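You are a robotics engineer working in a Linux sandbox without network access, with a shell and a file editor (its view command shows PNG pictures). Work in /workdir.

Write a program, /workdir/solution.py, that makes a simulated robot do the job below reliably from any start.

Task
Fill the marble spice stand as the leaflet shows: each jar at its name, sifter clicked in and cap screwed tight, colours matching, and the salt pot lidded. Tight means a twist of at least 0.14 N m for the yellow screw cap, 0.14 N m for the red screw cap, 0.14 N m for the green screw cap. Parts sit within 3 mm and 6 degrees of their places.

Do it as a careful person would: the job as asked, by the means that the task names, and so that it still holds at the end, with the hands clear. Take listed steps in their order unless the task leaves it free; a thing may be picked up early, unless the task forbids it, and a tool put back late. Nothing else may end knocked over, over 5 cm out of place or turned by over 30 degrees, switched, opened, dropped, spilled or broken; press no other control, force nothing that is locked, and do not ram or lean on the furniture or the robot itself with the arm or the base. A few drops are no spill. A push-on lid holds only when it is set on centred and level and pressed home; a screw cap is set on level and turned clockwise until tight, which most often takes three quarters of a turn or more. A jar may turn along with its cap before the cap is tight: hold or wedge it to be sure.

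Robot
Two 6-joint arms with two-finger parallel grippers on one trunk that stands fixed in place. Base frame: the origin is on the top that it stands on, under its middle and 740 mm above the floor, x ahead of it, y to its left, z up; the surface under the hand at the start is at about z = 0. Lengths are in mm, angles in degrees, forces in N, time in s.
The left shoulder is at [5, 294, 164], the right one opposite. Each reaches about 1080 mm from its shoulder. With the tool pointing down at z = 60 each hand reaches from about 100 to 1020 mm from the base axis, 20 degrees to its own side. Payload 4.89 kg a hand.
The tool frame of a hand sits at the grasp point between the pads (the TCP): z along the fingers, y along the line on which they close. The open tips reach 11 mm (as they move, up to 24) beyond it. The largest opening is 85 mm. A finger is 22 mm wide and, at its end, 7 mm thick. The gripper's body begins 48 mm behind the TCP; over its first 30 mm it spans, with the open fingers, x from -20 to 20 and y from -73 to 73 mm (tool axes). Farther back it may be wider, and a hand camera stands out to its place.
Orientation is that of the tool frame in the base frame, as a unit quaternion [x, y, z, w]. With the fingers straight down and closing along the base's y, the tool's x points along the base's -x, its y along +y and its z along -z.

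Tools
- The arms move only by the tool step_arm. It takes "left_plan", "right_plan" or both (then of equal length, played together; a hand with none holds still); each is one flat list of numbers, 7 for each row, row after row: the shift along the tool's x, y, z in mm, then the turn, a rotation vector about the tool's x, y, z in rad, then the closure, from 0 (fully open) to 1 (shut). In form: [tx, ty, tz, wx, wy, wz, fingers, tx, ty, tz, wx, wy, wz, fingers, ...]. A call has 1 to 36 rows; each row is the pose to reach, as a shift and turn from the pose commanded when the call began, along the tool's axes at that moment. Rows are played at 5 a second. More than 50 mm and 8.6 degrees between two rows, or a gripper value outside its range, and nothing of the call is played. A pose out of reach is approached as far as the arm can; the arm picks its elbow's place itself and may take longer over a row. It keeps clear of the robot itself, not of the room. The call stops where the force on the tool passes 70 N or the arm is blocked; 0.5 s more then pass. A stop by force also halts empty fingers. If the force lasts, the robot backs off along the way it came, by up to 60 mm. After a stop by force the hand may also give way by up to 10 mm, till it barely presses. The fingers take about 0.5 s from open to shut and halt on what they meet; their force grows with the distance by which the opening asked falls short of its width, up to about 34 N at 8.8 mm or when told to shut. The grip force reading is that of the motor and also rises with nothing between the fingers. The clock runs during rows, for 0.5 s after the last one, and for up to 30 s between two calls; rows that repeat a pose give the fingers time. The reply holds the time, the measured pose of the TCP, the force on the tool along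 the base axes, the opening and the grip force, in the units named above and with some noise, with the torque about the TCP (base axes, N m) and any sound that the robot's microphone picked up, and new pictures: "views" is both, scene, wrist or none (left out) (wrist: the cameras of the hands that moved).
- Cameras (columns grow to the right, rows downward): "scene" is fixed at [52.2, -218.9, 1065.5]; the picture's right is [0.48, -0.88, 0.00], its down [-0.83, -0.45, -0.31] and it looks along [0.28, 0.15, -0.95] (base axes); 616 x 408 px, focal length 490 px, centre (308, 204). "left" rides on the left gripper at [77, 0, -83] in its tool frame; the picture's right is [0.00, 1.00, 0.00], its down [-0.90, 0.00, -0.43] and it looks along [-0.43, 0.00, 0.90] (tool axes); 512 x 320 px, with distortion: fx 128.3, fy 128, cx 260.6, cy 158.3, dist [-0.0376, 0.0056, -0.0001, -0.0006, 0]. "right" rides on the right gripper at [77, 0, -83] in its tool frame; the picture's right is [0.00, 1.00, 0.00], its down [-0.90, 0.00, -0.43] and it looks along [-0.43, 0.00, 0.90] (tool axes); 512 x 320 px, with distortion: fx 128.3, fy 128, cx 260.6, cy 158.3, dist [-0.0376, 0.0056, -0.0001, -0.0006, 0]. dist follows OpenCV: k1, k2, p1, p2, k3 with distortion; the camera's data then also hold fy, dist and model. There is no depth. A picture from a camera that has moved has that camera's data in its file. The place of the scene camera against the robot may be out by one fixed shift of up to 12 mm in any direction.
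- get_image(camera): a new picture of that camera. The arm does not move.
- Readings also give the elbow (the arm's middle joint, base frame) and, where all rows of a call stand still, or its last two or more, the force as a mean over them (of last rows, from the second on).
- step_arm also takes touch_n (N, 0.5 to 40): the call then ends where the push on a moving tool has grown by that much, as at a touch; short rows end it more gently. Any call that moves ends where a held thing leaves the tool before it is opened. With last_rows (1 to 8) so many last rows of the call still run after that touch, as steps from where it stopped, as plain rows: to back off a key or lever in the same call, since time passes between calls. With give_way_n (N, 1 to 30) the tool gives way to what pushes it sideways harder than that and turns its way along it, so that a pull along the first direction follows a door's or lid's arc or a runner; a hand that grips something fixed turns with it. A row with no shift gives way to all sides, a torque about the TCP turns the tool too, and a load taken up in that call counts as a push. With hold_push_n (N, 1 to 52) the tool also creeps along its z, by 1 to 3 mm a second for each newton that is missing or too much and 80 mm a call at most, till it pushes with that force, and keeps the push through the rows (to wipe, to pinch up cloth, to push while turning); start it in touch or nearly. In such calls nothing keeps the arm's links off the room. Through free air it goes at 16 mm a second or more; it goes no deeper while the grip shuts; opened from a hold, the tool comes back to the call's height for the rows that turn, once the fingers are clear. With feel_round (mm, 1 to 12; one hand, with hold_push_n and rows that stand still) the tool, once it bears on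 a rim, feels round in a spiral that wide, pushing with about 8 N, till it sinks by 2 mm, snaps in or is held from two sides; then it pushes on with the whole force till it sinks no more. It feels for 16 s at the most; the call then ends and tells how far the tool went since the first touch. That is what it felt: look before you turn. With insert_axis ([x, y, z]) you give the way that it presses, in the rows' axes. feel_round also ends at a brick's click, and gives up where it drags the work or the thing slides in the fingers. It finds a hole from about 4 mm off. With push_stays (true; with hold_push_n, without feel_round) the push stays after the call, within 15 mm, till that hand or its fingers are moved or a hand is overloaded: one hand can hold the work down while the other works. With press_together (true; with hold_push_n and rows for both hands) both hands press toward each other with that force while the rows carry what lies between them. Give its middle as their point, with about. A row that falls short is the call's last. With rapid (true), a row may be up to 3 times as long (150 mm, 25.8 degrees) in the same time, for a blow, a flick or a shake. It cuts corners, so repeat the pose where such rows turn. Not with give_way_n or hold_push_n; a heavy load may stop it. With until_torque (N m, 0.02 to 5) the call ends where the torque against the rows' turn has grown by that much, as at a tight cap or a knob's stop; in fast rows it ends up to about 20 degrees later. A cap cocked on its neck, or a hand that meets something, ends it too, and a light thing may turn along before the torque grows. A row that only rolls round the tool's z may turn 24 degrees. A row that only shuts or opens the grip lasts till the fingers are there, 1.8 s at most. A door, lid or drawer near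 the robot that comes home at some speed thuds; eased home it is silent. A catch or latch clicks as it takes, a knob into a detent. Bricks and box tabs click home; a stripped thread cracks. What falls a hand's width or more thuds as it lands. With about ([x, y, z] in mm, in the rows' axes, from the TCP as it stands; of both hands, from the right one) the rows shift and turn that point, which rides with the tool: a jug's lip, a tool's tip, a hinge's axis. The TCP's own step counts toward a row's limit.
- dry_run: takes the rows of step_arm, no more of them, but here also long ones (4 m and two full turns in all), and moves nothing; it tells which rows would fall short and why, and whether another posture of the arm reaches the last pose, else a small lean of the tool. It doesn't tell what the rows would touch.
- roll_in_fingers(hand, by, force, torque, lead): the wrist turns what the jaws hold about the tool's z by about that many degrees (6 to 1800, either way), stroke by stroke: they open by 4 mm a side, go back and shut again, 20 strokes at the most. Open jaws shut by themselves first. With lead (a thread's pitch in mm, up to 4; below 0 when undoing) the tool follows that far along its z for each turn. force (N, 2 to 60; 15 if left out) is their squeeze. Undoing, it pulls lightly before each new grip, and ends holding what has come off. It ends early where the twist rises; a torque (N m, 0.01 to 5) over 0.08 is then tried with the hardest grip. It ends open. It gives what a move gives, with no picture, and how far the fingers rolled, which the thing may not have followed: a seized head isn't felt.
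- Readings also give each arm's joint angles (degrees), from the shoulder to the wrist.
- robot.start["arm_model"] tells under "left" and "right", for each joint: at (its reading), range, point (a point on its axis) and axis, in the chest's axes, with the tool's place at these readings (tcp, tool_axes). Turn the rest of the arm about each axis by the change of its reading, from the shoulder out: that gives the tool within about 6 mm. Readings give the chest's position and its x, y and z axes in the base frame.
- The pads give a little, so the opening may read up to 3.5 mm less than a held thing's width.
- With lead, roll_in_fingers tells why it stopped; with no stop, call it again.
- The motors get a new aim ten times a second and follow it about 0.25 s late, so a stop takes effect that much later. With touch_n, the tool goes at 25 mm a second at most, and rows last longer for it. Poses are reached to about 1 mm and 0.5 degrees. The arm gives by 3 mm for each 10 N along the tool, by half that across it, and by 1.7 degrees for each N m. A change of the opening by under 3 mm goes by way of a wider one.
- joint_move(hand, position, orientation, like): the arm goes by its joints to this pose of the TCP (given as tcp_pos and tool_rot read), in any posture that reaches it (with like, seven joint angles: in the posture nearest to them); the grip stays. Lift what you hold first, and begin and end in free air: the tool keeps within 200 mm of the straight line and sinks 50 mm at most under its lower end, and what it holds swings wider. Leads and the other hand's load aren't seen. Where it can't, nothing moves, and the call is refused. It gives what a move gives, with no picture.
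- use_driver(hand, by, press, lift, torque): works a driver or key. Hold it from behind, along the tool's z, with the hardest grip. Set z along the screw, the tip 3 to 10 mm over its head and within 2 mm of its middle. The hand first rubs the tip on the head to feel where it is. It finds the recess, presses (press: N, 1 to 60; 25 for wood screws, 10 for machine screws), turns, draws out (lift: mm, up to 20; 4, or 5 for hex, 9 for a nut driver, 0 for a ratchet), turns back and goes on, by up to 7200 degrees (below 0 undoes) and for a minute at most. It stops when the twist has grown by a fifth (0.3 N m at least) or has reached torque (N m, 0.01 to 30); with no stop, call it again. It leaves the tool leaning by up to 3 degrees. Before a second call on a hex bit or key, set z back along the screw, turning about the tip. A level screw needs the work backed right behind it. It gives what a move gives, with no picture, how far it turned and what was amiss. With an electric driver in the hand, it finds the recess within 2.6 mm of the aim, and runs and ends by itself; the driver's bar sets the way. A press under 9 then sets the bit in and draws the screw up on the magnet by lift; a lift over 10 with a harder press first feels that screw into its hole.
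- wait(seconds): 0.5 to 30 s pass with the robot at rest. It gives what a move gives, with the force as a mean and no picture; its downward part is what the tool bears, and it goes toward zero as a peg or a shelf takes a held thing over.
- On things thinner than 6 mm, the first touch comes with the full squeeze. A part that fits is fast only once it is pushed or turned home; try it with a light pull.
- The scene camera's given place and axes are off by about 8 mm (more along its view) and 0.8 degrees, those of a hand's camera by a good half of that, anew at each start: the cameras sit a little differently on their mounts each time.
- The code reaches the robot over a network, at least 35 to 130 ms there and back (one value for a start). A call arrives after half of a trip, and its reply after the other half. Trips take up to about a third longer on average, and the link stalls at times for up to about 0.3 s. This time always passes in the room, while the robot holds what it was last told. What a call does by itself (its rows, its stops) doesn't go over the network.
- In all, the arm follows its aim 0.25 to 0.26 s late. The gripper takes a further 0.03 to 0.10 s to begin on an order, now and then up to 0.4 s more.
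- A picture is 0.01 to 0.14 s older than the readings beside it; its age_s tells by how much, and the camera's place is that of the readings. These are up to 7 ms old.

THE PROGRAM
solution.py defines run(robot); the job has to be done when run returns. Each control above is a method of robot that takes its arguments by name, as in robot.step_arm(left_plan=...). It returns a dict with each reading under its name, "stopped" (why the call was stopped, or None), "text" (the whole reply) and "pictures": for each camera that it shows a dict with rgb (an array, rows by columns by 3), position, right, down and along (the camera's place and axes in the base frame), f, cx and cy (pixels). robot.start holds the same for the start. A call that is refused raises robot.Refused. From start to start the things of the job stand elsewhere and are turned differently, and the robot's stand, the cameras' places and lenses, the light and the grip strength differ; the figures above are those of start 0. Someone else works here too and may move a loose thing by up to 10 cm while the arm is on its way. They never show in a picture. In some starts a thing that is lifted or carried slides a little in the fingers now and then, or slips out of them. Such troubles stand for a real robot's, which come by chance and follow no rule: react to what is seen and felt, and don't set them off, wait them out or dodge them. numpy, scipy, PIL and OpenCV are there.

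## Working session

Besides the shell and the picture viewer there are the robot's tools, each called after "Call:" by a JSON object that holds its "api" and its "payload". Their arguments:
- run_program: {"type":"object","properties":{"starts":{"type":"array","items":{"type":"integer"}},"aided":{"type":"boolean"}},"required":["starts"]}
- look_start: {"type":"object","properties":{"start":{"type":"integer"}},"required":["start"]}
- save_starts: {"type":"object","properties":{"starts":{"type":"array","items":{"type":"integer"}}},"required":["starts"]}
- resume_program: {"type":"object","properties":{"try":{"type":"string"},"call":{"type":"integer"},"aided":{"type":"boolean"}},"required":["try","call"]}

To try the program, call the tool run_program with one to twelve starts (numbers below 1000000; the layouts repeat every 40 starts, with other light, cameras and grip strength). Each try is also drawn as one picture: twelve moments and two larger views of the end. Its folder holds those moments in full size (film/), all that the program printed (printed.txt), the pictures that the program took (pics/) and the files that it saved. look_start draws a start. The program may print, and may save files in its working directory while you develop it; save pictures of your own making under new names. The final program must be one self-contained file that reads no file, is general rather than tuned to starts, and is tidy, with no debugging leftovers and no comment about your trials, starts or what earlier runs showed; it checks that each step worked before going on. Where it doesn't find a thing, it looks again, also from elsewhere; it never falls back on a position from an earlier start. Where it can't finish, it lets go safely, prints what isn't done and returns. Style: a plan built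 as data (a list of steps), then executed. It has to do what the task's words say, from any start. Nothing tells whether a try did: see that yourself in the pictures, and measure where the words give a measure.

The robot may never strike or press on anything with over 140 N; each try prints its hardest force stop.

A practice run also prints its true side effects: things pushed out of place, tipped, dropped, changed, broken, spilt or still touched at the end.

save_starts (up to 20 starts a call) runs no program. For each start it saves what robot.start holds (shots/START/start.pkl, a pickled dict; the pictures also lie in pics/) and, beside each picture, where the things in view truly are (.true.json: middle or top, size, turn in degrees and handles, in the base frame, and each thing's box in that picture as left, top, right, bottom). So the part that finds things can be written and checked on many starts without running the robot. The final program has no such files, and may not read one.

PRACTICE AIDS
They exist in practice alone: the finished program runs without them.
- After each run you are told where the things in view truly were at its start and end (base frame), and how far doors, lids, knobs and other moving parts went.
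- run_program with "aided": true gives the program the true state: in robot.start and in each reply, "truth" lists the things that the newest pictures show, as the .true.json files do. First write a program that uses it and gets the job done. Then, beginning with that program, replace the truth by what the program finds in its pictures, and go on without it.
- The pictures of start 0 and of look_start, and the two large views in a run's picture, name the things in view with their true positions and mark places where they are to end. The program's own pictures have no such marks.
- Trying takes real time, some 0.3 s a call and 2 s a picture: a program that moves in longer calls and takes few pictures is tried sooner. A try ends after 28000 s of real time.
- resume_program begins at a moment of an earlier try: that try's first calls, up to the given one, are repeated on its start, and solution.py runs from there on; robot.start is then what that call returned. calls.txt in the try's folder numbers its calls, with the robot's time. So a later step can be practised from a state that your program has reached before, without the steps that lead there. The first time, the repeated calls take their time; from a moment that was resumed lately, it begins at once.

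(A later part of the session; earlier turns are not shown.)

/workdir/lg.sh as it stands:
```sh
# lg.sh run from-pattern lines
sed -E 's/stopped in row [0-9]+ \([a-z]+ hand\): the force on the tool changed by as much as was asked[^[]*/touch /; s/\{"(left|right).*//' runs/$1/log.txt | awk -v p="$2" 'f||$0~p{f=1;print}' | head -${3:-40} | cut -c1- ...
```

Call:
{"api": "run_program", "payload": {"starts": [327,339,344,346,335,326,341,355,357,322,332,358], "aided": true}}

```text
start 327: the program ran to its end; ended at 733 s after 364 calls; force stops 0; side effects: none; picture: runs/034_start327/film.png
truly, at the start (base frame, mm): marble spice stand middle [212.0, 156.0, 20.0], turned -26.0 degrees; square turmeric jar middle [294.0, 339.0, 52.0], turned -131.0 degrees; square paprika jar middle [530.0, 394.0, 44.0], turned 145.0 degrees; square parsley jar middle [335.0, 465.0, 52.0], turned -85.0 degrees; salt pot middle [454.0, 194.0, 28.0], turned -29.0 degrees; salt pot lid middle [429.0, -140.0, 22.0], turned 115.0 degrees; yellow sifter middle [192.0, -188.0, 5.0], turned -175.0 degrees; yellow screw cap middle [405.0, -274.0, 18.0], turned -135.0 degrees; red sifter middle [267.0, -274.0, 13.0], turned -146.0 degrees; red screw cap middle [343.0, -78.0, 18.0], turned -83.0 degrees; green sifter middle [268.0, -10.0, 5.0], turned 161.0 degrees; green screw cap middle [363.0, -196.0, 18.0], turned 79.0 degrees; spice stand leaflet middle [614.0, 104.0, 133.0], turned -95.0 degrees; whiting steak middle [592.0, 559.0, 17.0], turned -84.0 degrees; whiting steak middle [648.0, 561.0, 17.0], turned 98.0 degrees; whiting steak middle [592.0, 623.0, 17.0], turned 95.0 degrees
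truly, at the end (base frame, mm): marble spice stand middle [212.0, 156.0, 20.0], turned -26.0 degrees; square turmeric jar middle [110.0, 206.0, 58.0], turned 153.0 degrees; square paprika jar middle [178.0, 173.0, 58.0], turned 153.0 degrees; square parsley jar middle [245.0, 140.0, 58.0], turned -118.0 degrees; salt pot middle [312.0, 108.0, 42.0], turned -58.0 degrees; salt pot lid middle [313.0, 108.0, 75.0], turned -167.0 degrees; yellow screw cap middle [110.0, 206.0, 100.0], turned 103.0 degrees; green screw cap middle [245.0, 140.0, 100.0], turned -77.0 degrees; grey cap board middle [353.0, -171.0, 4.0], turned -87.0 degrees
The spice stand is filled.

start 339: the program ran to its end; ended at 911 s after 484 calls; force stops 0; side effects: none; picture: runs/034_start339/film.png
truly, at the start (base frame, mm): marble spice stand middle [317.0, 62.0, 20.0], turned -87.0 degrees; square turmeric jar middle [162.0, 171.0, 44.0], turned 41.0 degrees; square paprika jar middle [348.0, 407.0, 52.0], turned -97.0 degrees; square parsley jar middle [63.0, 221.0, 44.0], turned 132.0 degrees; salt pot middle [334.0, 324.0, 36.0], turned -169.0 degrees; salt pot lid middle [389.0, -198.0, 22.0], turned 54.0 degrees; yellow sifter middle [20.0, -181.0, 5.0], turned -149.0 degrees; yellow screw cap middle [303.0, -252.0, 18.0], turned 126.0 degrees; red sifter middle [59.0, -284.0, 5.0], turned -39.0 degrees; red screw cap middle [290.0, -153.0, 18.0], turned 90.0 degrees; green sifter middle [162.0, -34.0, 5.0], turned 52.0 degrees; green screw cap middle [229.0, -217.0, 18.0], turned -22.0 degrees; grey cap board middle [290.0, -223.0, 4.0], turned -90.0 degrees; spice stand leaflet middle [556.0, 87.0, 133.0], turned -90.0 degrees; beige jar board middle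 [292.0, 363.0, 4.0], turned -91.0 degrees
truly, at the end (base frame, mm): marble spice stand middle [317.0, 62.0, 20.0], turned -87.0 degrees; square turmeric jar middle [312.0, 174.0, 58.0], turned 2.0 degrees; square paprika jar middle [315.0, 99.0, 58.0], turned -177.0 degrees; square parsley jar middle [319.0, 24.0, 58.0], turned -177.0 degrees; salt pot middle [322.0, -51.0, 42.0], turned 152.0 degrees; salt pot lid middle [322.0, -51.0, 75.0], turned 73.0 degrees; yellow screw cap middle [312.0, 174.0, 100.0], turned -29.0 degrees; red screw cap middle [315.0, 99.0, 100.0], turned -71.0 degrees; green screw cap middle [319.0, 24.0, 100.0], turned 174.0 degrees; whiting steak middle [542.0, 509.0, 17.0], turned -84.0 degrees; beige jar board middle [292.0, 363.0, 4.0], turned -91.0 degrees; whiting steak middle [598.0, 511.0, 17.0], turned 98.0 degrees; whiting steak middle [542.0, 573.0, 17.0], turned 95.0 degrees; whiting steak middle [597.0, 571.0, 17.0], turned -98.0 degrees; whiting dish middle [570.0, 572.0, 6.0], turned -90.0 degrees; whiting steak middle [541.0, 633.0, 17.0], turned -102.0 degrees
yellow sifter: the yellow sifter is not where it was
The spice stand is filled.

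start 344: the program ran to its end; ended at 914 s after 459 calls; force stops 0; side effects: none; picture: runs/034_start344/film.png
truly, at the start (base frame, mm): marble spice stand middle [229.0, 55.0, 20.0], turned 175.0 degrees; square turmeric jar middle [233.0, 334.0, 52.0], turned 86.0 degrees; square paprika jar middle [434.0, 416.0, 44.0], turned 58.0 degrees; square parsley jar middle [224.0, 416.0, 52.0], turned -153.0 degrees; salt pot middle [399.0, 189.0, 28.0], turned 153.0 degrees; salt pot lid middle [396.0, -169.0, 22.0], turned 51.0 degrees; yellow sifter middle [8.0, -100.0, 5.0], turned -84.0 degrees; yellow screw cap middle [225.0, -235.0, 18.0], turned -86.0 degrees; red screw cap middle [281.0, -55.0, 10.0], turned -11.0 degrees; green sifter middle [193.0, -46.0, 5.0], turned 119.0 degrees; green screw cap middle [304.0, -215.0, 18.0], turned 90.0 degrees; spice stand leaflet middle [575.0, 79.0, 133.0], turned -89.0 degrees; whiting steak middle [542.0, 509.0, 17.0], turned -84.0 degrees; whiting steak middle [542.0, 573.0, 17.0], turned 95.0 degrees; whiting steak middle [598.0, 511.0, 17.0], turned 98.0 degrees; whiting steak middle [597.0, 571.0, 17.0], turned -98.0 degrees
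truly, at the end (base frame, mm): marble spice stand middle [229.0, 55.0, 20.0], turned 175.0 degrees; square turmeric jar middle [341.0, 46.0, 58.0], turned -6.0 degrees; square paprika jar middle [266.0, 52.0, 58.0], turned 84.0 degrees; square parsley jar middle [192.0, 59.0, 58.0], turned -96.0 degrees; salt pot middle [117.0, 64.0, 42.0], turned 35.0 degrees; salt pot lid middle [117.0, 64.0, 75.0], turned 48.0 degrees; yellow screw cap middle [341.0, 46.0, 100.0], turned 88.0 degrees; red screw cap middle [266.0, 52.0, 100.0], turned 175.0 degrees; green screw cap middle [192.0, 59.0, 100.0], turned -65.0 degrees; whiting steak middle [542.0, 509.0, 17.0], turned -84.0 degrees; whiting steak middle [598.0, 511.0, 17.0], turned 98.0 degrees; whiting steak middle [542.0, 573.0, 17.0], turned 95.0 degrees; beige jar board middle [269.0, 359.0, 4.0], turned -75.0 degrees; whiting steak middle [597.0, 571.0, 17.0], turned -98.0 degrees; whiting dish middle [570.0, 572.0, 6.0], turned -90.0 degrees; whiting steak middle [541.0, 633.0, 17.0], turned -102.0 degrees
parsley jar: the parsley jar has left the fingers
The spice stand is filled.

start 346: the program ran to its end; ended at 954 s after 488 calls; force stops 0; side effects: none; picture: runs/034_start346/film.png
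truly, at the start (base frame, mm): marble spice stand middle [343.0, -35.0, 20.0], turned -173.0 degrees; square turmeric jar middle [295.0, 202.0, 52.0], turned 112.0 degrees; square paprika jar middle [501.0, 384.0, 22.0], turned -179.0 degrees; square parsley jar middle [133.0, 303.0, 44.0], turned 131.0 degrees; salt pot middle [439.0, 262.0, 36.0], turned -108.0 degrees; salt pot lid middle [526.0, -326.0, 14.0], turned -4.0 degrees; yellow sifter middle [264.0, -265.0, 13.0], turned 70.0 degrees; yellow screw cap middle [340.0, -453.0, 16.0], turned -60.0 degrees; red screw cap middle [332.0, -260.0, 18.0], turned 79.0 degrees; green sifter middle [272.0, -173.0, 5.0], turned 152.0 degrees; green screw cap middle [319.0, -328.0, 18.0], turned 79.0 degrees; spice stand leaflet middle [622.0, -36.0, 133.0], turned -92.0 degrees; beige jar board middle [357.0, 255.0, 4.0], turned -67.0 degrees; whiting steak middle [592.0, 409.0, 17.0], turned -84.0 degrees; whiting steak middle [648.0, 411.0, 17.0], turned 98.0 degrees
truly, at the end (base frame, mm): marble spice stand middle [343.0, -35.0, 20.0], turned -173.0 degrees; square turmeric jar middle [454.0, -21.0, 58.0], turned 97.0 degrees; square paprika jar middle [380.0, -30.0, 58.0], turned -173.0 degrees; square parsley jar middle [306.0, -40.0, 58.0], turned 98.0 degrees; salt pot middle [232.0, -49.0, 42.0], turned -112.0 degrees; salt pot lid middle [233.0, -49.0, 75.0], turned 34.0 degrees; yellow screw cap middle [454.0, -21.0, 100.0], turned 97.0 degrees; red screw cap middle [380.0, -30.0, 100.0], turned -74.0 degrees; green screw cap middle [306.0, -40.0, 100.0], turned -79.0 degrees; whiting steak middle [592.0, 409.0, 17.0], turned -84.0 degrees; whiting steak middle [592.0, 473.0, 17.0], turned 95.0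 degrees; grey cap board middle [319.0, -328.0, 4.0], turned -101.0 degrees; whiting steak middle [591.0, 533.0, 17.0], turned -102.0 degrees; beige jar board middle [357.0, 255.0, 4.0], turned -67.0 degrees; whiting dish middle [620.0, 472.0, 6.0], turned -90.0 degrees; whiting steak middle [648.0, 411.0, 17.0], turned 98.0 degrees
The spice stand is filled.

start 335: the program ran to its end; ended at 882 s after 461 calls; force stops 0; side effects: none; picture: runs/034_start335/film.png
truly, at the start (base frame, mm): marble spice stand middle [269.0, 7.0, 20.0], turned -19.0 degrees; square turmeric jar middle [131.0, 161.0, 44.0], turned -169.0 degrees; square paprika jar middle [362.0, 297.0, 52.0], turned -175.0 degrees; square parsley jar middle [162.0, 353.0, 52.0], turned 165.0 degrees; salt pot middle [364.0, 215.0, 36.0], turned -155.0 degrees; salt pot lid middle [392.0, -353.0, 22.0], turned 131.0 degrees; yellow sifter middle [106.0, -209.0, 5.0], turned 66.0 degrees; yellow screw cap middle [292.0, -395.0, 15.0], turned 13.0 degrees; red screw cap middle [323.0, -206.0, 18.0], turned 82.0 degrees; green sifter middle [250.0, -157.0, 13.0], turned 128.0 degrees; green screw cap middle [287.0, -270.0, 18.0], turned -144.0 degrees; spice stand leaflet middle [570.0, 22.0, 133.0], turned -90.0 degrees; grey cap board middle [313.0, -275.0, 4.0], turned -98.0 degrees; whiting steak middle [542.0, 459.0, 17.0], turned -84.0 degrees; whiting steak middle [598.0, 461.0, 17.0], turned 98.0 degrees; beige jar board middle [261.0, 304.0, 4.0], turned -89.0 degrees
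truly, at the end (base frame, mm): marble spice stand middle [269.0, 7.0, 20.0], turned -19.0 degrees; square turmeric jar middle [163.0, 44.0, 58.0], turned 161.0 degrees; square paprika jar middle [233.0, 19.0, 58.0], turned 160.0 degrees; square parsley jar middle [305.0, -5.0, 58.0], turned 161.0 degrees; salt pot middle [375.0, -28.0, 42.0], turned -174.0 degrees; salt pot lid middle [375.0, -28.0, 75.0], turned 152.0 degrees; yellow screw cap middle [163.0, 44.0, 100.0], turned -115.0 degrees; red screw cap middle [233.0, 19.0, 100.0], turned -68.0 degrees; green screw cap middle [305.0, -5.0, 100.0], turned 56.0 degrees; whiting steak middle [542.0, 459.0, 17.0], turned -84.0 degrees; whiting steak middle [542.0, 523.0, 17.0], turned 95.0 degrees; whiting steak middle [598.0, 461.0, 17.0], turned 98.0 degrees; whiting steak middle [597.0, 521.0, 17.0], turned -98.0 degrees; whiting dish middle [570.0, 522.0, 6.0], turned -90.0 degrees; whiting steak middle [541.0, 583.0, 17.0], turned -102.0 degrees; grey cap board middle [313.0, -275.0, 4.0], turned -98.0 degrees
The spice stand is filled.

start 326: the program ran to its end; ended at 992 s after 515 calls; force stops 0; side effects: none; picture: runs/034_start326/film.png
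truly, at the start (base frame, mm): marble spice stand middle [341.0, 41.0, 20.0], turned 11.0 degrees; square turmeric jar middle [143.0, 240.0, 22.0], turned -9.0 degrees; square paprika jar middle [407.0, 288.0, 52.0], turned -135.0 degrees; square parsley jar middle [223.0, 303.0, 52.0], turned -1.0 degrees; salt pot middle [363.0, 191.0, 33.0], turned -57.0 degrees; salt pot lid middle [410.0, -218.0, 22.0], turned -155.0 degrees; yellow screw cap middle [340.0, -343.0, 18.0], turned 90.0 degrees; red sifter middle [246.0, -389.0, 11.0], turned 53.0 degrees; red screw cap middle [430.0, -117.0, 10.0], turned 169.0 degrees; green sifter middle [259.0, -159.0, 12.0], turned 156.0 degrees; green screw cap middle [340.0, -273.0, 18.0], turned 90.0 degrees; spice stand leaflet middle [626.0, 26.0, 133.0], turned -89.0 degrees; whiting steak middle [592.0, 459.0, 17.0], turned -84.0 degrees; grey cap board middle [340.0, -273.0, 4.0], turned -90.0 degrees; whiting steak middle [648.0, 461.0, 17.0], turned 98.0 degrees; whiting steak middle [647.0, 521.0, 17.0], turned -98.0 degrees
truly, at the end (base frame, mm): marble spice stand middle [341.0, 41.0, 20.0], turned 11.0 degrees; square turmeric jar middle [231.0, 19.0, 58.0], turned 101.0 degrees; square paprika jar middle [305.0, 34.0, 58.0], turned -80.0 degrees; square parsley jar middle [378.0, 48.0, 58.0], turned 11.0 degrees; salt pot middle [452.0, 63.0, 42.0], turned -7.0 degrees; salt pot lid middle [452.0, 63.0, 75.0], turned -128.0 degrees; yellow screw cap middle [231.0, 19.0, 100.0], turned -15.0 degrees; red screw cap middle [305.0, 34.0, 100.0], turned 6.0 degrees; green screw cap middle [378.0, 48.0, 100.0], turned -55.0 degrees; whiting steak middle [592.0, 459.0, 17.0], turned -84.0 degrees; whiting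 steak middle [592.0, 523.0, 17.0], turned 95.0 degrees; beige jar board middle [323.0, 295.0, 4.0], turned -83.0 degrees; grey cap board middle [340.0, -273.0, 4.0], turned -90.0 degrees; whiting steak middle [648.0, 461.0, 17.0], turned 98.0 degrees; whiting dish middle [620.0, 522.0, 6.0], turned -90.0 degrees; whiting steak middle [647.0, 521.0, 17.0], turned -98.0 degrees
yellow cap: the yellow cap is not where it was
The spice stand is filled.

start 341: the program ran to its end; ended at 1226 s after 650 calls; force stops 0; side effects: none; picture: runs/034_start341/film.png
truly, at the start (base frame, mm): marble spice stand middle [283.0, -87.0, 20.0], turned 46.0 degrees; square turmeric jar middle [254.0, 168.0, 52.0], turned 169.0 degrees; square paprika jar middle [419.0, 265.0, 52.0], turned -132.0 degrees; square parsley jar middle [154.0, 254.0, 22.0], turned 86.0 degrees; salt pot middle [460.0, 174.0, 32.0], turned -17.0 degrees; salt pot lid middle [424.0, -388.0, 22.0], turned -131.0 degrees; yellow sifter middle [267.0, -349.0, 13.0], turned 20.0 degrees; yellow screw cap middle [298.0, -447.0, 18.0], turned 108.0 degrees; red sifter middle [209.0, -520.0, 5.0], turned -92.0 degrees; red screw cap middle [332.0, -272.0, 18.0], turned -169.0 degrees; green sifter middle [195.0, -287.0, 10.0], turned -67.0 degrees; green screw cap middle [331.0, -374.0, 18.0], turned 95.0 degrees; spice stand leaflet middle [609.0, -56.0, 133.0], turned -93.0 degrees; checked tea towel middle [146.0, -938.0, 2.0]; grey cap board middle [331.0, -374.0, 4.0], turned -85.0 degrees
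truly, at the end (base frame, mm): marble spice stand middle [283.0, -87.0, 20.0], turned 46.0 degrees; square turmeric jar middle [204.0, -167.0, 58.0], turned 135.0 degrees; square paprika jar middle [256.0, -113.0, 58.0], turned 135.0 degrees; square parsley jar middle [309.0, -60.0, 58.0], turned 46.0 degrees; salt pot middle [361.0, -6.0, 42.0], turned -69.0 degrees; salt pot lid middle [360.0, -6.0, 75.0], turned -80.0 degrees; yellow screw cap middle [204.0, -167.0, 100.0], turned 2.0 degrees; red screw cap middle [256.0, -113.0, 100.0], turned 48.0 degrees; green screw cap middle [309.0, -60.0, 100.0], turned -27.0 degrees; whiting steak middle [592.0, 424.0, 17.0], turned 95.0 degrees; grey cap board middle [331.0, -374.0, 4.0], turned -85.0 degrees; whiting steak middle [592.0, 359.0, 17.0], turned -84.0 degrees; whiting steak middle [591.0, 483.0, 17.0], turned -102.0 degrees; whiting dish middle [620.0, 422.0, 6.0], turned -90.0 degrees; whiting steak middle [647.0, 421.0, 17.0], turned -98.0 degrees; whiting steak middle [648.0, 362.0, 17.0], turned 98.0 degrees
parsley jar: the fingers have not closed on the parsley jar as they should
parsley jar: the fingers have not closed on the parsley jar as they should
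parsley jar: the fingers have not closed on the parsley jar as they should
parsley jar: the fingers have not closed on the parsley jar as they should
red sifter: the right arm was held up: None
The spice stand is filled.

start 355: the program ran to its end; ended at 1051 s after 545 calls; force stops 0; side effects: none; picture: runs/034_start355/film.png
truly, at the start (base frame, mm): marble spice stand middle [245.0, -111.0, 20.0], turned 171.0 degrees; square turmeric jar middle [161.0, 217.0, 22.0], turned -169.0 degrees; square paprika jar middle [413.0, 295.0, 52.0], turned -22.0 degrees; square parsley jar middle [202.0, 361.0, 44.0], turned -180.0 degrees; salt pot middle [402.0, 179.0, 36.0], turned 18.0 degrees; salt pot lid middle [445.0, -332.0, 22.0], turned 165.0 degrees; yellow sifter middle [65.0, -296.0, 5.0], turned 141.0 degrees; yellow screw cap middle [353.0, -435.0, 18.0], turned 89.0 degrees; red sifter middle [288.0, -438.0, 13.0], turned -40.0 degrees; red screw cap middle [306.0, -298.0, 18.0], turned 105.0 degrees; green sifter middle [180.0, -233.0, 5.0], turned -63.0 degrees; green screw cap middle [310.0, -368.0, 18.0], turned -76.0 degrees; spice stand leaflet middle [607.0, -58.0, 133.0], turned -90.0 degrees; grey cap board middle [354.0, -365.0, 4.0], turned -91.0 degrees; beige jar board middle [340.0, 202.0, 4.0], turned -90.0 degrees
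truly, at the end (base frame, mm): marble spice stand middle [245.0, -111.0, 20.0], turned 171.0 degrees; square turmeric jar middle [356.0, -129.0, 58.0], turned -101.0 degrees; square paprika jar middle [282.0, -117.0, 58.0], turned -10.0 degrees; square parsley jar middle [208.0, -104.0, 58.0], turned 79.0 degrees; salt pot middle [134.0, -93.0, 42.0], turned 16.0 degrees; salt pot lid middle [134.0, -93.0, 75.0], turned -178.0 degrees; yellow screw cap middle [356.0, -129.0, 100.0], turned -42.0 degrees; red screw cap middle [282.0, -117.0, 100.0], turned -52.0 degrees; green screw cap middle [208.0, -104.0, 100.0], turned 124.0 degrees; grey cap board middle [354.0, -365.0, 4.0], turned -91.0 degrees; whiting steak middle [592.0, 424.0, 17.0], turned 95.0 degrees; whiting steak middle [592.0, 359.0, 17.0], turned -84.0 degrees; whiting steak middle [591.0, 483.0, 17.0], turned -102.0 degrees; whiting dish middle [620.0, 422.0, 6.0], turned -90.0 degrees; whiting steak middle [647.0, 421.0, 17.0], turned -98.0 degrees; whiting steak middle [648.0, 362.0, 17.0], turned 98.0 degrees
The spice stand is filled.

start 357: the program ran to its end; ended at 915 s after 471 calls; force stops 0; side effects: none; picture: runs/034_start357/film.png
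truly, at the start (base frame, mm): marble spice stand middle [337.0, 25.0, 20.0], turned -92.0 degrees; square turmeric jar middle [196.0, 133.0, 44.0], turned 90.0 degrees; square paprika jar middle [507.0, 332.0, 22.0], turned -14.0 degrees; square parsley jar middle [289.0, 305.0, 52.0], turned 174.0 degrees; salt pot middle [433.0, 136.0, 28.0], turned 55.0 degrees; salt pot lid middle [446.0, -246.0, 22.0], turned -120.0 degrees; yellow sifter middle [201.0, -276.0, 5.0], turned 1.0 degrees; yellow screw cap middle [360.0, -400.0, 15.0], turned -83.0 degrees; red screw cap middle [348.0, -180.0, 18.0], turned -10.0 degrees; green sifter middle [182.0, -104.0, 5.0], turned 125.0 degrees; green screw cap middle [358.0, -301.0, 18.0], turned -149.0 degrees; spice stand leaflet middle [614.0, -4.0, 133.0], turned -90.0 degrees; grey cap board middle [360.0, -276.0, 4.0], turned -83.0 degrees; beige jar board middle [326.0, 325.0, 4.0], turned -92.0 degrees; whiting steak middle [592.0, 459.0, 17.0], turned -84.0 degrees; whiting steak middle [648.0, 461.0, 17.0], turned 98.0 degrees
truly, at the end (base frame, mm): marble spice stand middle [337.0, 25.0, 20.0], turned -92.0 degrees; square turmeric jar middle [342.0, 137.0, 58.0], turned 177.0 degrees; square paprika jar middle [339.0, 62.0, 58.0], turned -3.0 degrees; square parsley jar middle [336.0, -13.0, 58.0], turned 87.0 degrees; salt pot middle [333.0, -88.0, 42.0], turned 37.0 degrees; salt pot lid middle [334.0, -87.0, 75.0], turned -85.0 degrees; yellow screw cap middle [342.0, 137.0, 100.0], turned 70.0 degrees; red screw cap middle [339.0, 62.0, 100.0], turned 167.0 degrees; green screw cap middle [336.0, -13.0, 100.0], turned 69.0 degrees; whiting steak middle [592.0, 459.0, 17.0], turned -84.0 degrees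; beige jar board middle [326.0, 325.0, 4.0], turned -92.0 degrees; whiting steak middle [592.0, 523.0, 17.0], turned 95.0 degrees; grey cap board middle [361.0, -276.0, 4.0], turned -83.0 degrees; whiting steak middle [648.0, 461.0, 17.0], turned 98.0 degrees; whiting steak middle [591.0, 583.0, 17.0], turned -102.0 degrees; whiting dish middle [620.0, 522.0, 6.0], turned -90.0 degrees
yellow sifter: the yellow sifter is not where it was
The spice stand is filled.

start 322: the program ran to its end; ended at 1161 s after 620 calls; force stops 0; side effects: none; picture: runs/034_start322/film.png
truly, at the start (base frame, mm): marble spice stand middle [352.0, 121.0, 20.0], turned -94.0 degrees; square turmeric jar middle [220.0, 358.0, 52.0], turned 103.0 degrees; square paprika jar middle [415.0, 552.0, 47.0], turned -32.0 degrees; square parsley jar middle [231.0, 425.0, 52.0], turned 82.0 degrees; salt pot middle [419.0, 347.0, 36.0], turned 116.0 degrees; salt pot lid middle [433.0, -219.0, 22.0], turned -42.0 degrees; yellow sifter middle [161.0, -198.0, 5.0], turned -57.0 degrees; yellow screw cap middle [249.0, -299.0, 14.0], turned -102.0 degrees; red sifter middle [123.0, -313.0, 5.0], turned 65.0 degrees; red screw cap middle [328.0, -92.0, 18.0], turned -104.0 degrees; green sifter middle [157.0, -95.0, 5.0], turned -123.0 degrees; green screw cap middle [331.0, -174.0, 18.0], turned -123.0 degrees; whiting steak middle [592.0, 559.0, 17.0], turned -84.0 degrees; beige jar board middle [331.0, 429.0, 4.0], turned -93.0 degrees; whiting steak middle [648.0, 561.0, 17.0], turned 98.0 degrees; spice stand leaflet middle [601.0, 152.0, 133.0], turned -92.0 degrees
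truly, at the end (base frame, mm): marble spice stand middle [352.0, 121.0, 20.0], turned -94.0 degrees; square turmeric jar middle [360.0, 233.0, 58.0], turned 85.0 degrees; square paprika jar middle [355.0, 159.0, 58.0], turned 174.0 degrees; square parsley jar middle [349.0, 84.0, 58.0], turned -5.0 degrees; salt pot middle [343.0, 10.0, 42.0], turned 66.0 degrees; salt pot lid middle [343.0, 11.0, 75.0], turned -41.0 degrees; yellow screw cap middle [360.0, 233.0, 100.0], turned -121.0 degrees; red screw cap middle [355.0, 159.0, 100.0], turned 84.0 degrees; green screw cap middle [349.0, 84.0, 100.0], turned 69.0 degrees; beige jar board middle [331.0, 429.0, 4.0], turned -93.0 degrees; spice stand leaflet middle [601.0, 152.0, 133.0], turned -92.0 degrees; grey cap board middle [340.0, -173.0, 4.0], turned -90.0 degrees
yellow cap: the yellow cap does not go onto its seat
salt pot lid: the salt pot lid is not centred
The spice stand is filled.

start 332: the program ran to its end; ended at 903 s after 459 calls; force stops 0; side effects: none; picture: runs/034_start332/film.png
truly, at the start (base frame, mm): marble spice stand middle [356.0, 20.0, 20.0], turned -90.0 degrees; square turmeric jar middle [186.0, 241.0, 44.0], turned -148.0 degrees; square paprika jar middle [539.0, 310.0, 44.0], turned 160.0 degrees; square parsley jar middle [202.0, 427.0, 44.0], turned 136.0 degrees; salt pot middle [405.0, 226.0, 36.0], turned -85.0 degrees; salt pot lid middle [550.0, -246.0, 14.0], turned 52.0 degrees; yellow sifter middle [233.0, -277.0, 13.0], turned 66.0 degrees; yellow screw cap middle [427.0, -436.0, 10.0], turned -44.0 degrees; red sifter middle [175.0, -352.0, 5.0], turned -30.0 degrees; red screw cap middle [326.0, -177.0, 18.0], turned 179.0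 degrees; green sifter middle [236.0, -197.0, 13.0], turned -126.0 degrees; green screw cap middle [340.0, -273.0, 18.0], turned 90.0 degrees; spice stand leaflet middle [619.0, 47.0, 133.0], turned -87.0 degrees; beige jar board middle [345.0, 311.0, 4.0], turned -90.0 degrees; grey cap board middle [340.0, -273.0, 4.0], turned -90.0 degrees; whiting steak middle [592.0, 459.0, 17.0], turned -84.0 degrees
truly, at the end (base frame, mm): marble spice stand middle [356.0, 20.0, 20.0], turned -90.0 degrees; square turmeric jar middle [356.0, 133.0, 58.0], turned 178.0 degrees; square paprika jar middle [356.0, 57.0, 58.0], turned 91.0 degrees; square parsley jar middle [355.0, -18.0, 58.0], turned -1.0 degrees; salt pot middle [355.0, -92.0, 42.0], turned -83.0 degrees; salt pot lid middle [355.0, -92.0, 75.0], turned 82.0 degrees; yellow screw cap middle [356.0, 133.0, 100.0], turned -166.0 degrees; red screw cap middle [356.0, 57.0, 100.0], turned -2.0 degrees; green screw cap middle [355.0, -18.0, 100.0], turned -57.0 degrees; whiting steak middle [592.0, 459.0, 17.0], turned -84.0 degrees; beige jar board middle [345.0, 311.0, 4.0], turned -90.0 degrees; whiting steak middle [592.0, 523.0, 17.0], turned 95.0 degrees; grey cap board middle [340.0, -273.0, 4.0], turned -90.0 degrees; whiting steak middle [591.0, 583.0, 17.0], turned -102.0 degrees; whiting dish middle [620.0, 522.0, 6.0], turned -90.0 degrees; whiting steak middle [647.0, 521.0, 17.0], turned -98.0 degrees
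The spice stand is filled.

start 358: the program ran to its end; ended at 988 s after 510 calls; force stops 0; side effects: none; picture: runs/034_start358/film.png
truly, at the start (base frame, mm): marble spice stand middle [304.0, -20.0, 20.0], turned -94.0 degrees; square paprika jar middle [451.0, 196.0, 33.0], turned 154.0 degrees; square parsley jar middle [302.0, 331.0, 52.0], turned -87.0 degrees; salt pot middle [409.0, 78.0, 28.0], turned -101.0 degrees; salt pot lid middle [463.0, -306.0, 14.0], turned 163.0 degrees; yellow sifter middle [216.0, -366.0, 13.0], turned 155.0 degrees; yellow screw cap middle [321.0, -404.0, 18.0], turned 168.0 degrees; red sifter middle [245.0, -444.0, 13.0], turned -83.0 degrees; red screw cap middle [276.0, -264.0, 18.0], turned 91.0 degrees; green sifter middle [198.0, -266.0, 13.0], turned 91.0 degrees; green screw cap middle [277.0, -334.0, 18.0], turned 91.0 degrees; spice stand leaflet middle [568.0, -14.0, 133.0], turned -93.0 degrees; grey cap board middle [277.0, -334.0, 4.0], turned -89.0 degrees; beige jar board middle [309.0, 273.0, 4.0], turned -100.0 degrees
truly, at the end (base frame, mm): marble spice stand middle [304.0, -20.0, 20.0], turned -94.0 degrees; square turmeric jar middle [312.0, 92.0, 58.0], turned -94.0 degrees; square paprika jar middle [307.0, 17.0, 58.0], turned -94.0 degrees; square parsley jar middle [301.0, -58.0, 58.0], turned 176.0 degrees; salt pot middle [296.0, -133.0, 42.0], turned -126.0 degrees; salt pot lid middle [295.0, -133.0, 75.0], turned -161.0 degrees; yellow screw cap middle [312.0, 92.0, 100.0], turned 52.0 degrees; red screw cap middle [307.0, 17.0, 100.0], turned -66.0 degrees; green screw cap middle [301.0, -58.0, 100.0], turned -42.0 degrees; whiting steak middle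 [542.0, 409.0, 17.0], turned -84.0 degrees; whiting steak middle [542.0, 473.0, 17.0], turned 95.0 degrees; whiting steak middle [541.0, 533.0, 17.0], turned -102.0 degrees; whiting steak middle [598.0, 411.0, 17.0], turned 98.0 degrees; whiting steak middle [597.0, 471.0, 17.0], turned -98.0 degrees; whiting dish middle [570.0, 472.0, 6.0], turned -90.0 degrees; whiting steak middle [599.0, 535.0, 17.0], turned 80.0 degrees
The spice stand is filled.
```

```bash
cd /workdir; grep -c LEANT runs/034_*/log.txt | tr '\n' ' '; echo; sh lg.sh 034_start341 '=== parsley' 48 210
```

```text
runs/034_start322/log.txt:0 runs/034_start326/log.txt:0 runs/034_start327/log.txt:0 runs/034_start332/log.txt:0 runs/034_start335/log.txt:1 runs/034_start339/log.txt:0 runs/034_start341/log.txt:0 runs/034_start344/log.txt:0 runs/034_start346/log.txt:0 runs/034_start355/log.txt:0 runs/034_start357/log.txt:0 runs/034_start358/log.txt:0 
  83.8 #46  attempt =========== parsley jar
 123.2 #52    inspect v22 True [154.2 254.4  22. ] flat False err [0.2 0.4 0. ] tilt 90.3/90
 123.2 #52    take left grip 36 open 60 lean 105 tooltilt 21 yaw 177
 135.1 #56      track_part v23 parsley jar agreed 0.57 moved [-0.7 -0.2 -0.7] err [-0.5  0.3 -0.7] tilt 90.3/90
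 145.4 #64      TROUBLE in take : the fingers have not closed on the parsley jar as they should l [115.8 251.6  38.7] F [-0.7  0.6  3.5] w 45.9 r [ 301.3 -299.9  259.5] F [1.  0.2 0.3] w 85.0
 159.3 #69  attempt =========== parsley jar
 169.4 #75    inspect v26 True [155.7 252.1  22.5] flat False err [-0.3  0.1  0.5] tilt 90.3/90
 169.4 #75    take left grip 36 open 60 lean 105 tooltilt 21 yaw 1
 179.3 #79      track_part v27 parsley jar agreed 0.50 moved [ 0.1  0.4 -1. ] err [-0.2  0.4 -0.6] tilt 90.3/90
 185.9 #83      TROUBLE in take : the fingers have not closed on the parsley jar as they should l [118.4 246.6  40.5] F [-1.   0.3  3.8] w 44.9 r [ 439.2 -418.9  300.2] F [0.4 0.3 0.6] w 85.0
 192.3 #86  attempt =========== parsley jar
 202.9 #92    inspect v30 True [157.7 249.8  22.4] flat False err [-0.3 -0.2  0.4] tilt 90.4/90
 202.9 #92    take left grip 36 open 60 lean 105 tooltilt 21 yaw -176
 215.2 #96      track_part v31 parsley jar agreed 0.59 moved [-0.9  0.  -0.9] err [-1.2 -0.2 -0.4] tilt 90.4/90
 221.8 #100     TROUBLE in take : the fingers have not closed on the parsley jar as they should l [120.9 243.1  38.5] F [-0.5  0.2  1.1] w 45.5 r [ 439.2 -418.9  300.2] F [-0.1 -0.3 -0.7] w 85.0
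 232.8 #104 attempt =========== turmeric jar
 239.3 #110   inspect v34 True [253.9 168.5  52. ] flat True err [-0.1  0.5 -0. ] tilt 0.0/0 dyaw 0.3
 239.3 #110   take left grip 44 open 68 lean 0 tooltilt 0 yaw -11
 248.0 #114     track_part v35 turmeric jar agreed 0.97 moved [-0.1 -0.2 -0. ] err [-0.1  0.3 -0. ] tilt 0.0/0 dyaw -0.0
 254.7 #118   take v35 done w 44.0
 256.9 #120   check_hold v36 err [0.4 0.5 0.3] tilt 0.0/0 dyaw -0.0 gripz 63.2
 260.3 #122   track_stand v37 True stand err [-0.2  1.1] -0.4
 260.3 #122   check_hold v37 err [ 0.8 -0.  -0.2] tilt 0.4/0 dyaw 0.2 gripz 63.2
 274.3 #128   > l touch_n=7 | touch [ 204.  -166.3   77.1] F [ 1.3 -0.6  0.4] w 44.0 
 275.6 #129   release v37 [ 203.9 -166.3   77.1]
 278.3 #132   track_stand v38 True stand err [-0.3  0.9] -0.4
 278.3 #132   track_part v38 turmeric jar agreed 0.96 moved [-0.4  0.7 -0. ] err [-0.4  0.2  0. ] tilt 0.0/0 dyaw -0.4
 278.3 #132 attempt =========== paprika jar
 286.8 #138   inspect v41 True [419.5 264.8  52. ] flat True err [ 0.5 -0.2 -0. ] tilt 0.0/0 dyaw -0.3
 286.8 #138   take left grip 44 open 68 lean 0 tooltilt 0 yaw -42
 293.7 #142     track_part v42 paprika jar agreed 0.98 moved [-0.1 -0.  -0. ] err [ 0.4 -0.3 -0. ] tilt 0.0/0 dyaw 0.4
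 300.3 #146   take v42 done w 44.2
 302.4 #148   check_hold v43 err [-0.4 -0.5  0.3] tilt 0.0/0 dyaw 0.4 gripz 63.0
 306.6 #150   track_stand v44 True stand err [0.1 0.8] -0.4
 306.6 #150   check_hold v44 err [-0.1  0.4 -0.5] tilt 0.1/0 dyaw -0.3 gripz 63.0
 318.5 #157   > l touch_n=7 | touch [ 257.  -112.4   81.6] F [1.  0.  0.5] w 44.2 
 319.8 #158   release v44 [ 257.2 -112.3   81.5]
 322.5 #161   track_stand v45 True stand err [0.1 0.4] -0.4
 322.5 #161   track_part v45 paprika jar agreed 0.97 moved [-0.   0.7 -0. ] err [-0.2  0.3  0. ] tilt 0.0/0 dyaw 0.6
 359.7 #189 attempt =========== parsley jar
 373.4 #195   inspect v62 True [159.6 248.5  22.4] flat False err [-0.4  0.5  0.4] tilt 90.3/90
 373.4 #195   take left grip 36 open 60 lean 105 tooltilt 21 yaw 9
 384.4 #199     track_part v63 parsley jar agreed 0.47 moved [ 0.   0.3 -0.2] err [-0.4  0.7  0.1] tilt 90.3/90
 393.8 #206     TROUBLE in take : the fingers have not closed on the parsley jar as they should l [123.3 238.8  39. ] F [-1.5  0.5  2.8] w 44.9 r [ 299.7 -298.9  260.4] F [-1.1 -0.3 -0.1] w 85.0
 402.8 #210 attempt =========== parsley jar
 413.6 #216   inspect v66 True [162.2 247.4  22.4] flat False err [0.2 0.4 0.4] tilt 90.3/90
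 413.6 #216   take left grip 44 open 68 lean 120 tooltilt 30 yaw -167
 427.1 #220     track_part v67 parsley jar agreed 1.00 moved [-1.4 -0.3 -0.6] err [-1.1  0.1 -0.2] tilt 90.3/90
```

```bash
cd /workdir && sh lg.sh 034_start341 '=== red sifter' 14 330; echo; sh lg.sh 034_start322 '=== yellow cap' 48 190
```

```text
 544.9 #282 attempt =========== red sifter
 550.4 #287   > r  | None right hand out of reach, approached as far as the arm can: row 1 (row 1: the arm would meet the other arm; short by 13.0 mm and 0.0 degrees) [ 227.8 -620.8  135.7] F [0.5 0.  0.3] w 85.0 
 550.4 #287   TROUBLE in inspect : the right arm was held up: None l [ 269.7 -100.6  152.2] F [ 0.3 -0.2  0. ] w 56.9 r [ 227.8 -620.8  135.7] F [0.5 0.  0.3] w 85.0
 558.1 #289 attempt =========== red sifter
 564.5 #295   inspect v85 True [ 209.4 -519.8    5. ] flat True err [ 0.4  0.2 -0. ] tilt 0.0/0
 564.5 #295   take right grip 36 open 60 lean 30 tooltilt 30 yaw -42
 573.5 #299     track_part v86 red sifter agreed 1.00 moved [-0.   0.2  0. ] err [0.4 0.4 0. ] tilt 0.0/0
 579.6 #304   take v86 done w 35.9
 581.4 #305   set_down 
 581.4 #306     check_hold v87 err [-0.4 -0.5 -0.3] tilt 0.0/3 gripz 27.3
 591.9 #309     > r touch_n=3 | touch [ 526.9 -479.8   27.3] F [-0.1 -0.1  0.2] w 35.6 
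 593.2 #310     release v87 [ 526.9 -479.8   27.3]
 601.0 #317   inspect v90 True [ 520.8 -479.5    5. ] flat True err [0.8 0.5 0. ] tilt 0.0/0
 601.0 #317   take right grip 36 open 60 lean 0 tooltilt 0 yaw -5

 568.4 #334 attempt =========== yellow cap
 574.9 #340   inspect v86 True [ 248.5 -298.4   13.7] flat False err [-0.5  0.6 -0.3] tilt 12.8/13
 574.9 #340   take right grip 44 open 68 lean 15 tooltilt 10 yaw 50
 583.6 #344     track_part v87 yellow cap agreed 0.84 moved [ 0.2  0.4 -0.7] err [-0.2  1.  -1. ] tilt 12.8/13
 591.9 #351   take v87 done w 44.1
 593.9 #352   set_down 
 593.9 #353     check_hold v88 err [ 0.4  0.6 -1.2] tilt 12.8/15 gripz 26.2
 603.2 #356     > r touch_n=3 | touch [ 339.5 -340.7   25.8] F [-0.9  0.5 -0.3] w 44.1 
 604.5 #357     release v88 [ 339.4 -340.7   25.8]
 611.7 #364   inspect v91 True [ 339.7 -340.4   10. ] flat True err [-0.3  0.6 -0. ] tilt 0.0/0
 611.7 #364   take right grip 44 open 68 lean 0 tooltilt 0 yaw -15
 621.0 #368     track_part v92 yellow cap agreed 0.98 moved [0.  0.3 0. ] err [-0.3  0.9  0. ] tilt 0.0/0
 626.3 #372   take v92 done w 43.6
 628.2 #374   check_hold v93 err [-0.2  0.6  0. ] tilt 0.0/0 gripz 25.7
 633.6 #376   track_stand v94 True stand err [-1.   0.5] -0.3
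 633.6 #376   check_hold v94 err [-0.5 -0.8 -6.5] tilt 0.3/1 gripz 25.7
 642.5 #383   track_stand v95 True stand err [-0.9  0.4] -0.2
 642.5 #383   check_hold v95 err [ -0.4  -0.9 -12. ] tilt 0.2/1 gripz 25.7
 651.3 #390   track_stand v96 True stand err [-0.7  0.2] -0.1
 651.3 #390   check_hold v96 err [  0.1  -0.5 -12.6] tilt 0.6/1 gripz 25.7
 661.7 #398   TROUBLE in set_on : the yellow cap does not go onto its seat l [305.6 129.4 599.9] F [0.4 0.4 0.4] w 55.9 r [360.1 233.5 146.5] F [ 0.2  0.  -0.3] w 43.0
 662.8 #399   set_down 
 662.8 #400     check_hold v97 err [ -0.   -0.8 -12.3] tilt 0.1/1 gripz 25.7
 675.4 #403     > r touch_n=3 | touch [ 382.2 -340.6   22.2] F [-0.3  0.4  1.4] w 43.0 
 676.7 #404     release v97 [ 382.2 -340.6   22.2]
 684.1 #407 attempt =========== yellow cap
 690.1 #413   inspect v100 True [ 381.1 -340.8   10. ] flat True err [ 0.1  0.2 -0. ] tilt 0.0/0
 690.1 #413   take right grip 44 open 68 lean 0 tooltilt 0 yaw -88
 702.2 #417     track_part v101 yellow cap agreed 0.93 moved [ 0.5  0.1 -0. ] err [ 0.6  0.3 -0. ] tilt 0.0/0
 710.0 #423   take v101 done w 43.4
 711.9 #425   check_hold v102 err [-0.2  0.5  0.1] tilt 0.0/0 gripz 26.9
 717.8 #427   track_stand v103 True stand err [-0.6  0.3] -0.2
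 717.8 #427   check_hold v103 err [-0.3 -0.  -6.3] tilt 0.3/0 gripz 26.9
 725.2 #432   > r touch_n=7 | touch [358.9 233.2 115.5] F [ 0.2 -0.5  1.2] w 43.4 
 772.8 #433   > r by=900 force=25 torque=0.25 lead=3.0 | the twist at the wrist rose to the torque asked for [360.4 232.3 113.5] F [-0.1 -0.5  0.3] w 64.7 {'fingers rolled': 540.0, 'strokes'
 779.3 #437   > r touch_n=6 | touch [359.3 231.4 133.2] F [-0.4  0.8  0.6] w 0.0 
 780.5 #438   press v103 -0.8635320306433698
 780.5 #438 attempt =========== green cap
 786.9 #444   inspect v106 True [ 330.4 -174.    18. ] flat True err [-0.6 -0.  -0. ] tilt 0.0/0
 786.9 #444   take right grip 44 open 68 lean 0 tooltilt 0 yaw 42
 794.9 #448     track_part v107 green cap agreed 0.98 moved [ 0.1  0.1 -0. ] err [-0.4  0.1 -0. ] tilt 0.0/0
 800.2 #452   take v107 done w 43.6
 802.0 #454   check_hold v108 err [-1.2 -0.9  0.2] tilt 0.2/0 gripz 25.2
 804.9 #456   track_stand v109 True stand err [-0.4  0.8] -0.1
 804.9 #456   check_hold v109 err [-0.7 -0.6  0.4] tilt 0.6/1 gripz 25.2
 810.2 #460   > r touch_n=7 | touch [349.3  84.5 130.2] F [-0.2  0.   0.1] w 43.6 
 828.0 #461   > r hold_push_n=10 feel_round=3 | None [349.6  86.3 120. ] F [-3.8 -5.5  8.9] w 43.4 {'the right tool went since the first touch': [0.4, 1.9, 0.4]}
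 875.4 #462   > r by=900 force=25 torque=0.25 lead=3.0 | the twist at the wrist rose to the torque asked for [350.3  84.8 117.7] F [ 0.2 -0.3  0.3] w 64.7 {'fingers rolled': 531.0, 'strokes'
```

```bash
cd /workdir && sh lg.sh 034_start322 '=== salt pot$' 70 190
```

```text
 970.8 #499 attempt =========== salt pot
 979.2 #506   inspect v118 True [418.6 346.8  35.5] flat True err [-0.4 -0.2 -0.5] tilt 0.0/0
 979.2 #506   take left grip 44 open 68 lean 0 tooltilt 0 yaw -15
 987.0 #510     track_part v119 salt pot agreed 0.96 moved [0.2 0.5 0. ] err [-0.2  0.3 -0.5] tilt 0.0/0
 992.6 #514   take v119 done w 44.2
 994.4 #516   check_hold v120 err [-0.1  0.2  0.2] tilt 0.0/0 gripz 53.4
1000.7 #519   track_stand v121 True stand err [-0.6  0.4] -0.2
1000.7 #519   check_hold v121 err [-0.2  0.7 -0.3] tilt 0.3/0 gripz 53.4
1011.4 #524   > l touch_n=7 | touch [342.2   9.2  67.3] F [ 0.2 -0.1  1. ] w 44.2 
1012.7 #525   release v121 [342.2   9.2  67.2]
1015.5 #528   track_stand v122 True stand err [-0.7  0.1] -0.3
1015.5 #528   track_part v122 salt pot agreed 0.67 moved [-0.6  0.1 -0. ] err [-0.7 -0.1 -0.5] tilt 0.0/0
1015.5 #528 attempt =========== salt pot lid
1026.6 #535   inspect v125 True [ 432.5 -218.7   22. ] flat True err [-0.5  0.3  0. ] tilt 0.0/0
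1026.6 #535   take right grip 18 open 42 lean 0 tooltilt 0 yaw 24
1034.4 #539     track_part v126 salt pot lid agreed 1.00 moved [0.2 0.2 0. ] err [-0.3  0.5  0. ] tilt 0.0/0
1041.3 #545   take v126 done w 17.7
1043.1 #547   check_hold v127 err [ 0.5 -0.1 -0.9] tilt 0.0/0 gripz 42.1
1045.8 #549   track_stand v128 True stand err [-0.4  0.2] -0.3
1045.8 #549   check_hold v128 err [-0.2  0.3 -0.7] tilt 0.2/0 gripz 42.1
1045.8 #549   track_part v128 salt pot agreed 0.53 moved [-0.1  0.3  0. ] err [-0.6  0.4 -0.5] tilt 0.0/0
1053.1 #553   > r touch_n=7 | touch [341.3   8.5 101.9] F [0.3 0.  1.7] w 17.7 
1054.4 #554   release v128 [341.2   8.5 101.8]
1061.6 #558   > r touch_n=30 | touch [342.3   9.6 112.8] F [-0.5  0.2  2.1] w 0.0 
1062.7 #559   press v128 -0.2635320306433613
1064.0 #561   track_stand v129 True stand err [-0.4  0.5] -0.3
1064.0 #561   track_part v129 salt pot lid agreed 0.97 moved [-1.7 -0.5  0. ] err [-1.3  0.2  0. ] tilt 0.0/0
1070.2 #563 attempt =========== salt pot lid
1077.7 #569   inspect v132 True [341.3   8.4  74.3] flat False err [-0.7 -0.6 -0.7] tilt 3.0/0
1077.7 #569   take left grip 18 open 42 lean 0 tooltilt 3 yaw -64
1085.4 #573     track_part v133 salt pot lid agreed 0.98 moved [ 0.6 -0.5 -0.6] err [-0.2 -1.1 -1.3] tilt 3.0/0
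1091.6 #578   take v133 done w 17.2
1093.0 #579   set_down 
1093.0 #580     check_hold v134 err [ 0.2 -0.3 -0.4] tilt 3.0/1 gripz 40.1
1102.1 #583     > l touch_n=3 | touch [ 341.8 -142.5   47.7] F [0.9 1.1 1.1] w 17.2 
1103.4 #584     release v134 [ 341.8 -142.5   47.7]
1116.0 #592   inspect v137 True [ 340.7 -141.5   22. ] flat True err [-0.3  0.5 -0. ] tilt 0.0/0
1116.0 #592   take right grip 18 open 42 lean 0 tooltilt 0 yaw 90
1126.3 #596     track_part v138 salt pot lid agreed 1.00 moved [ 0.  -0.4 -0. ] err [-0.3  0.1 -0. ] tilt 0.0/0
1132.3 #601   take v138 done w 17.4
1134.0 #603   check_hold v139 err [ 0.3 -0.2 -0.2] tilt 0.2/1 gripz 41.2
1136.3 #605   track_stand v140 True stand err [-0.5  0.4] -0.3
1136.3 #605   check_hold v140 err [-0.2 -0.6  0.4] tilt 0.6/1 gripz 41.2
1136.3 #605   track_part v140 salt pot agreed 0.52 moved [0.2 0.1 0. ] err [-0.4  0.6 -0.5] tilt 0.0/0
1144.5 #610   > r touch_n=7 | touch [343.4  11.  102.1] F [-0.3  0.   0.7] w 17.4 
1145.9 #611   release v140 [343.3  11.  102.1]
1152.6 #615   > r touch_n=30 | touch [343.6  10.  112.7] F [-0.1 -0.3  2.9] w 0.0 
1153.8 #616   press v140 -0.3635320306433556
1155.1 #618   track_stand v141 True stand err [-0.3  0.4] -0.3
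1155.1 #618   track_part v141 salt pot lid agreed 0.97 moved [-0.4  1.2  0. ] err [-0.8 -0.2  0. ] tilt 0.0/0
1161.3 #620 END cpu 160 views 142
```

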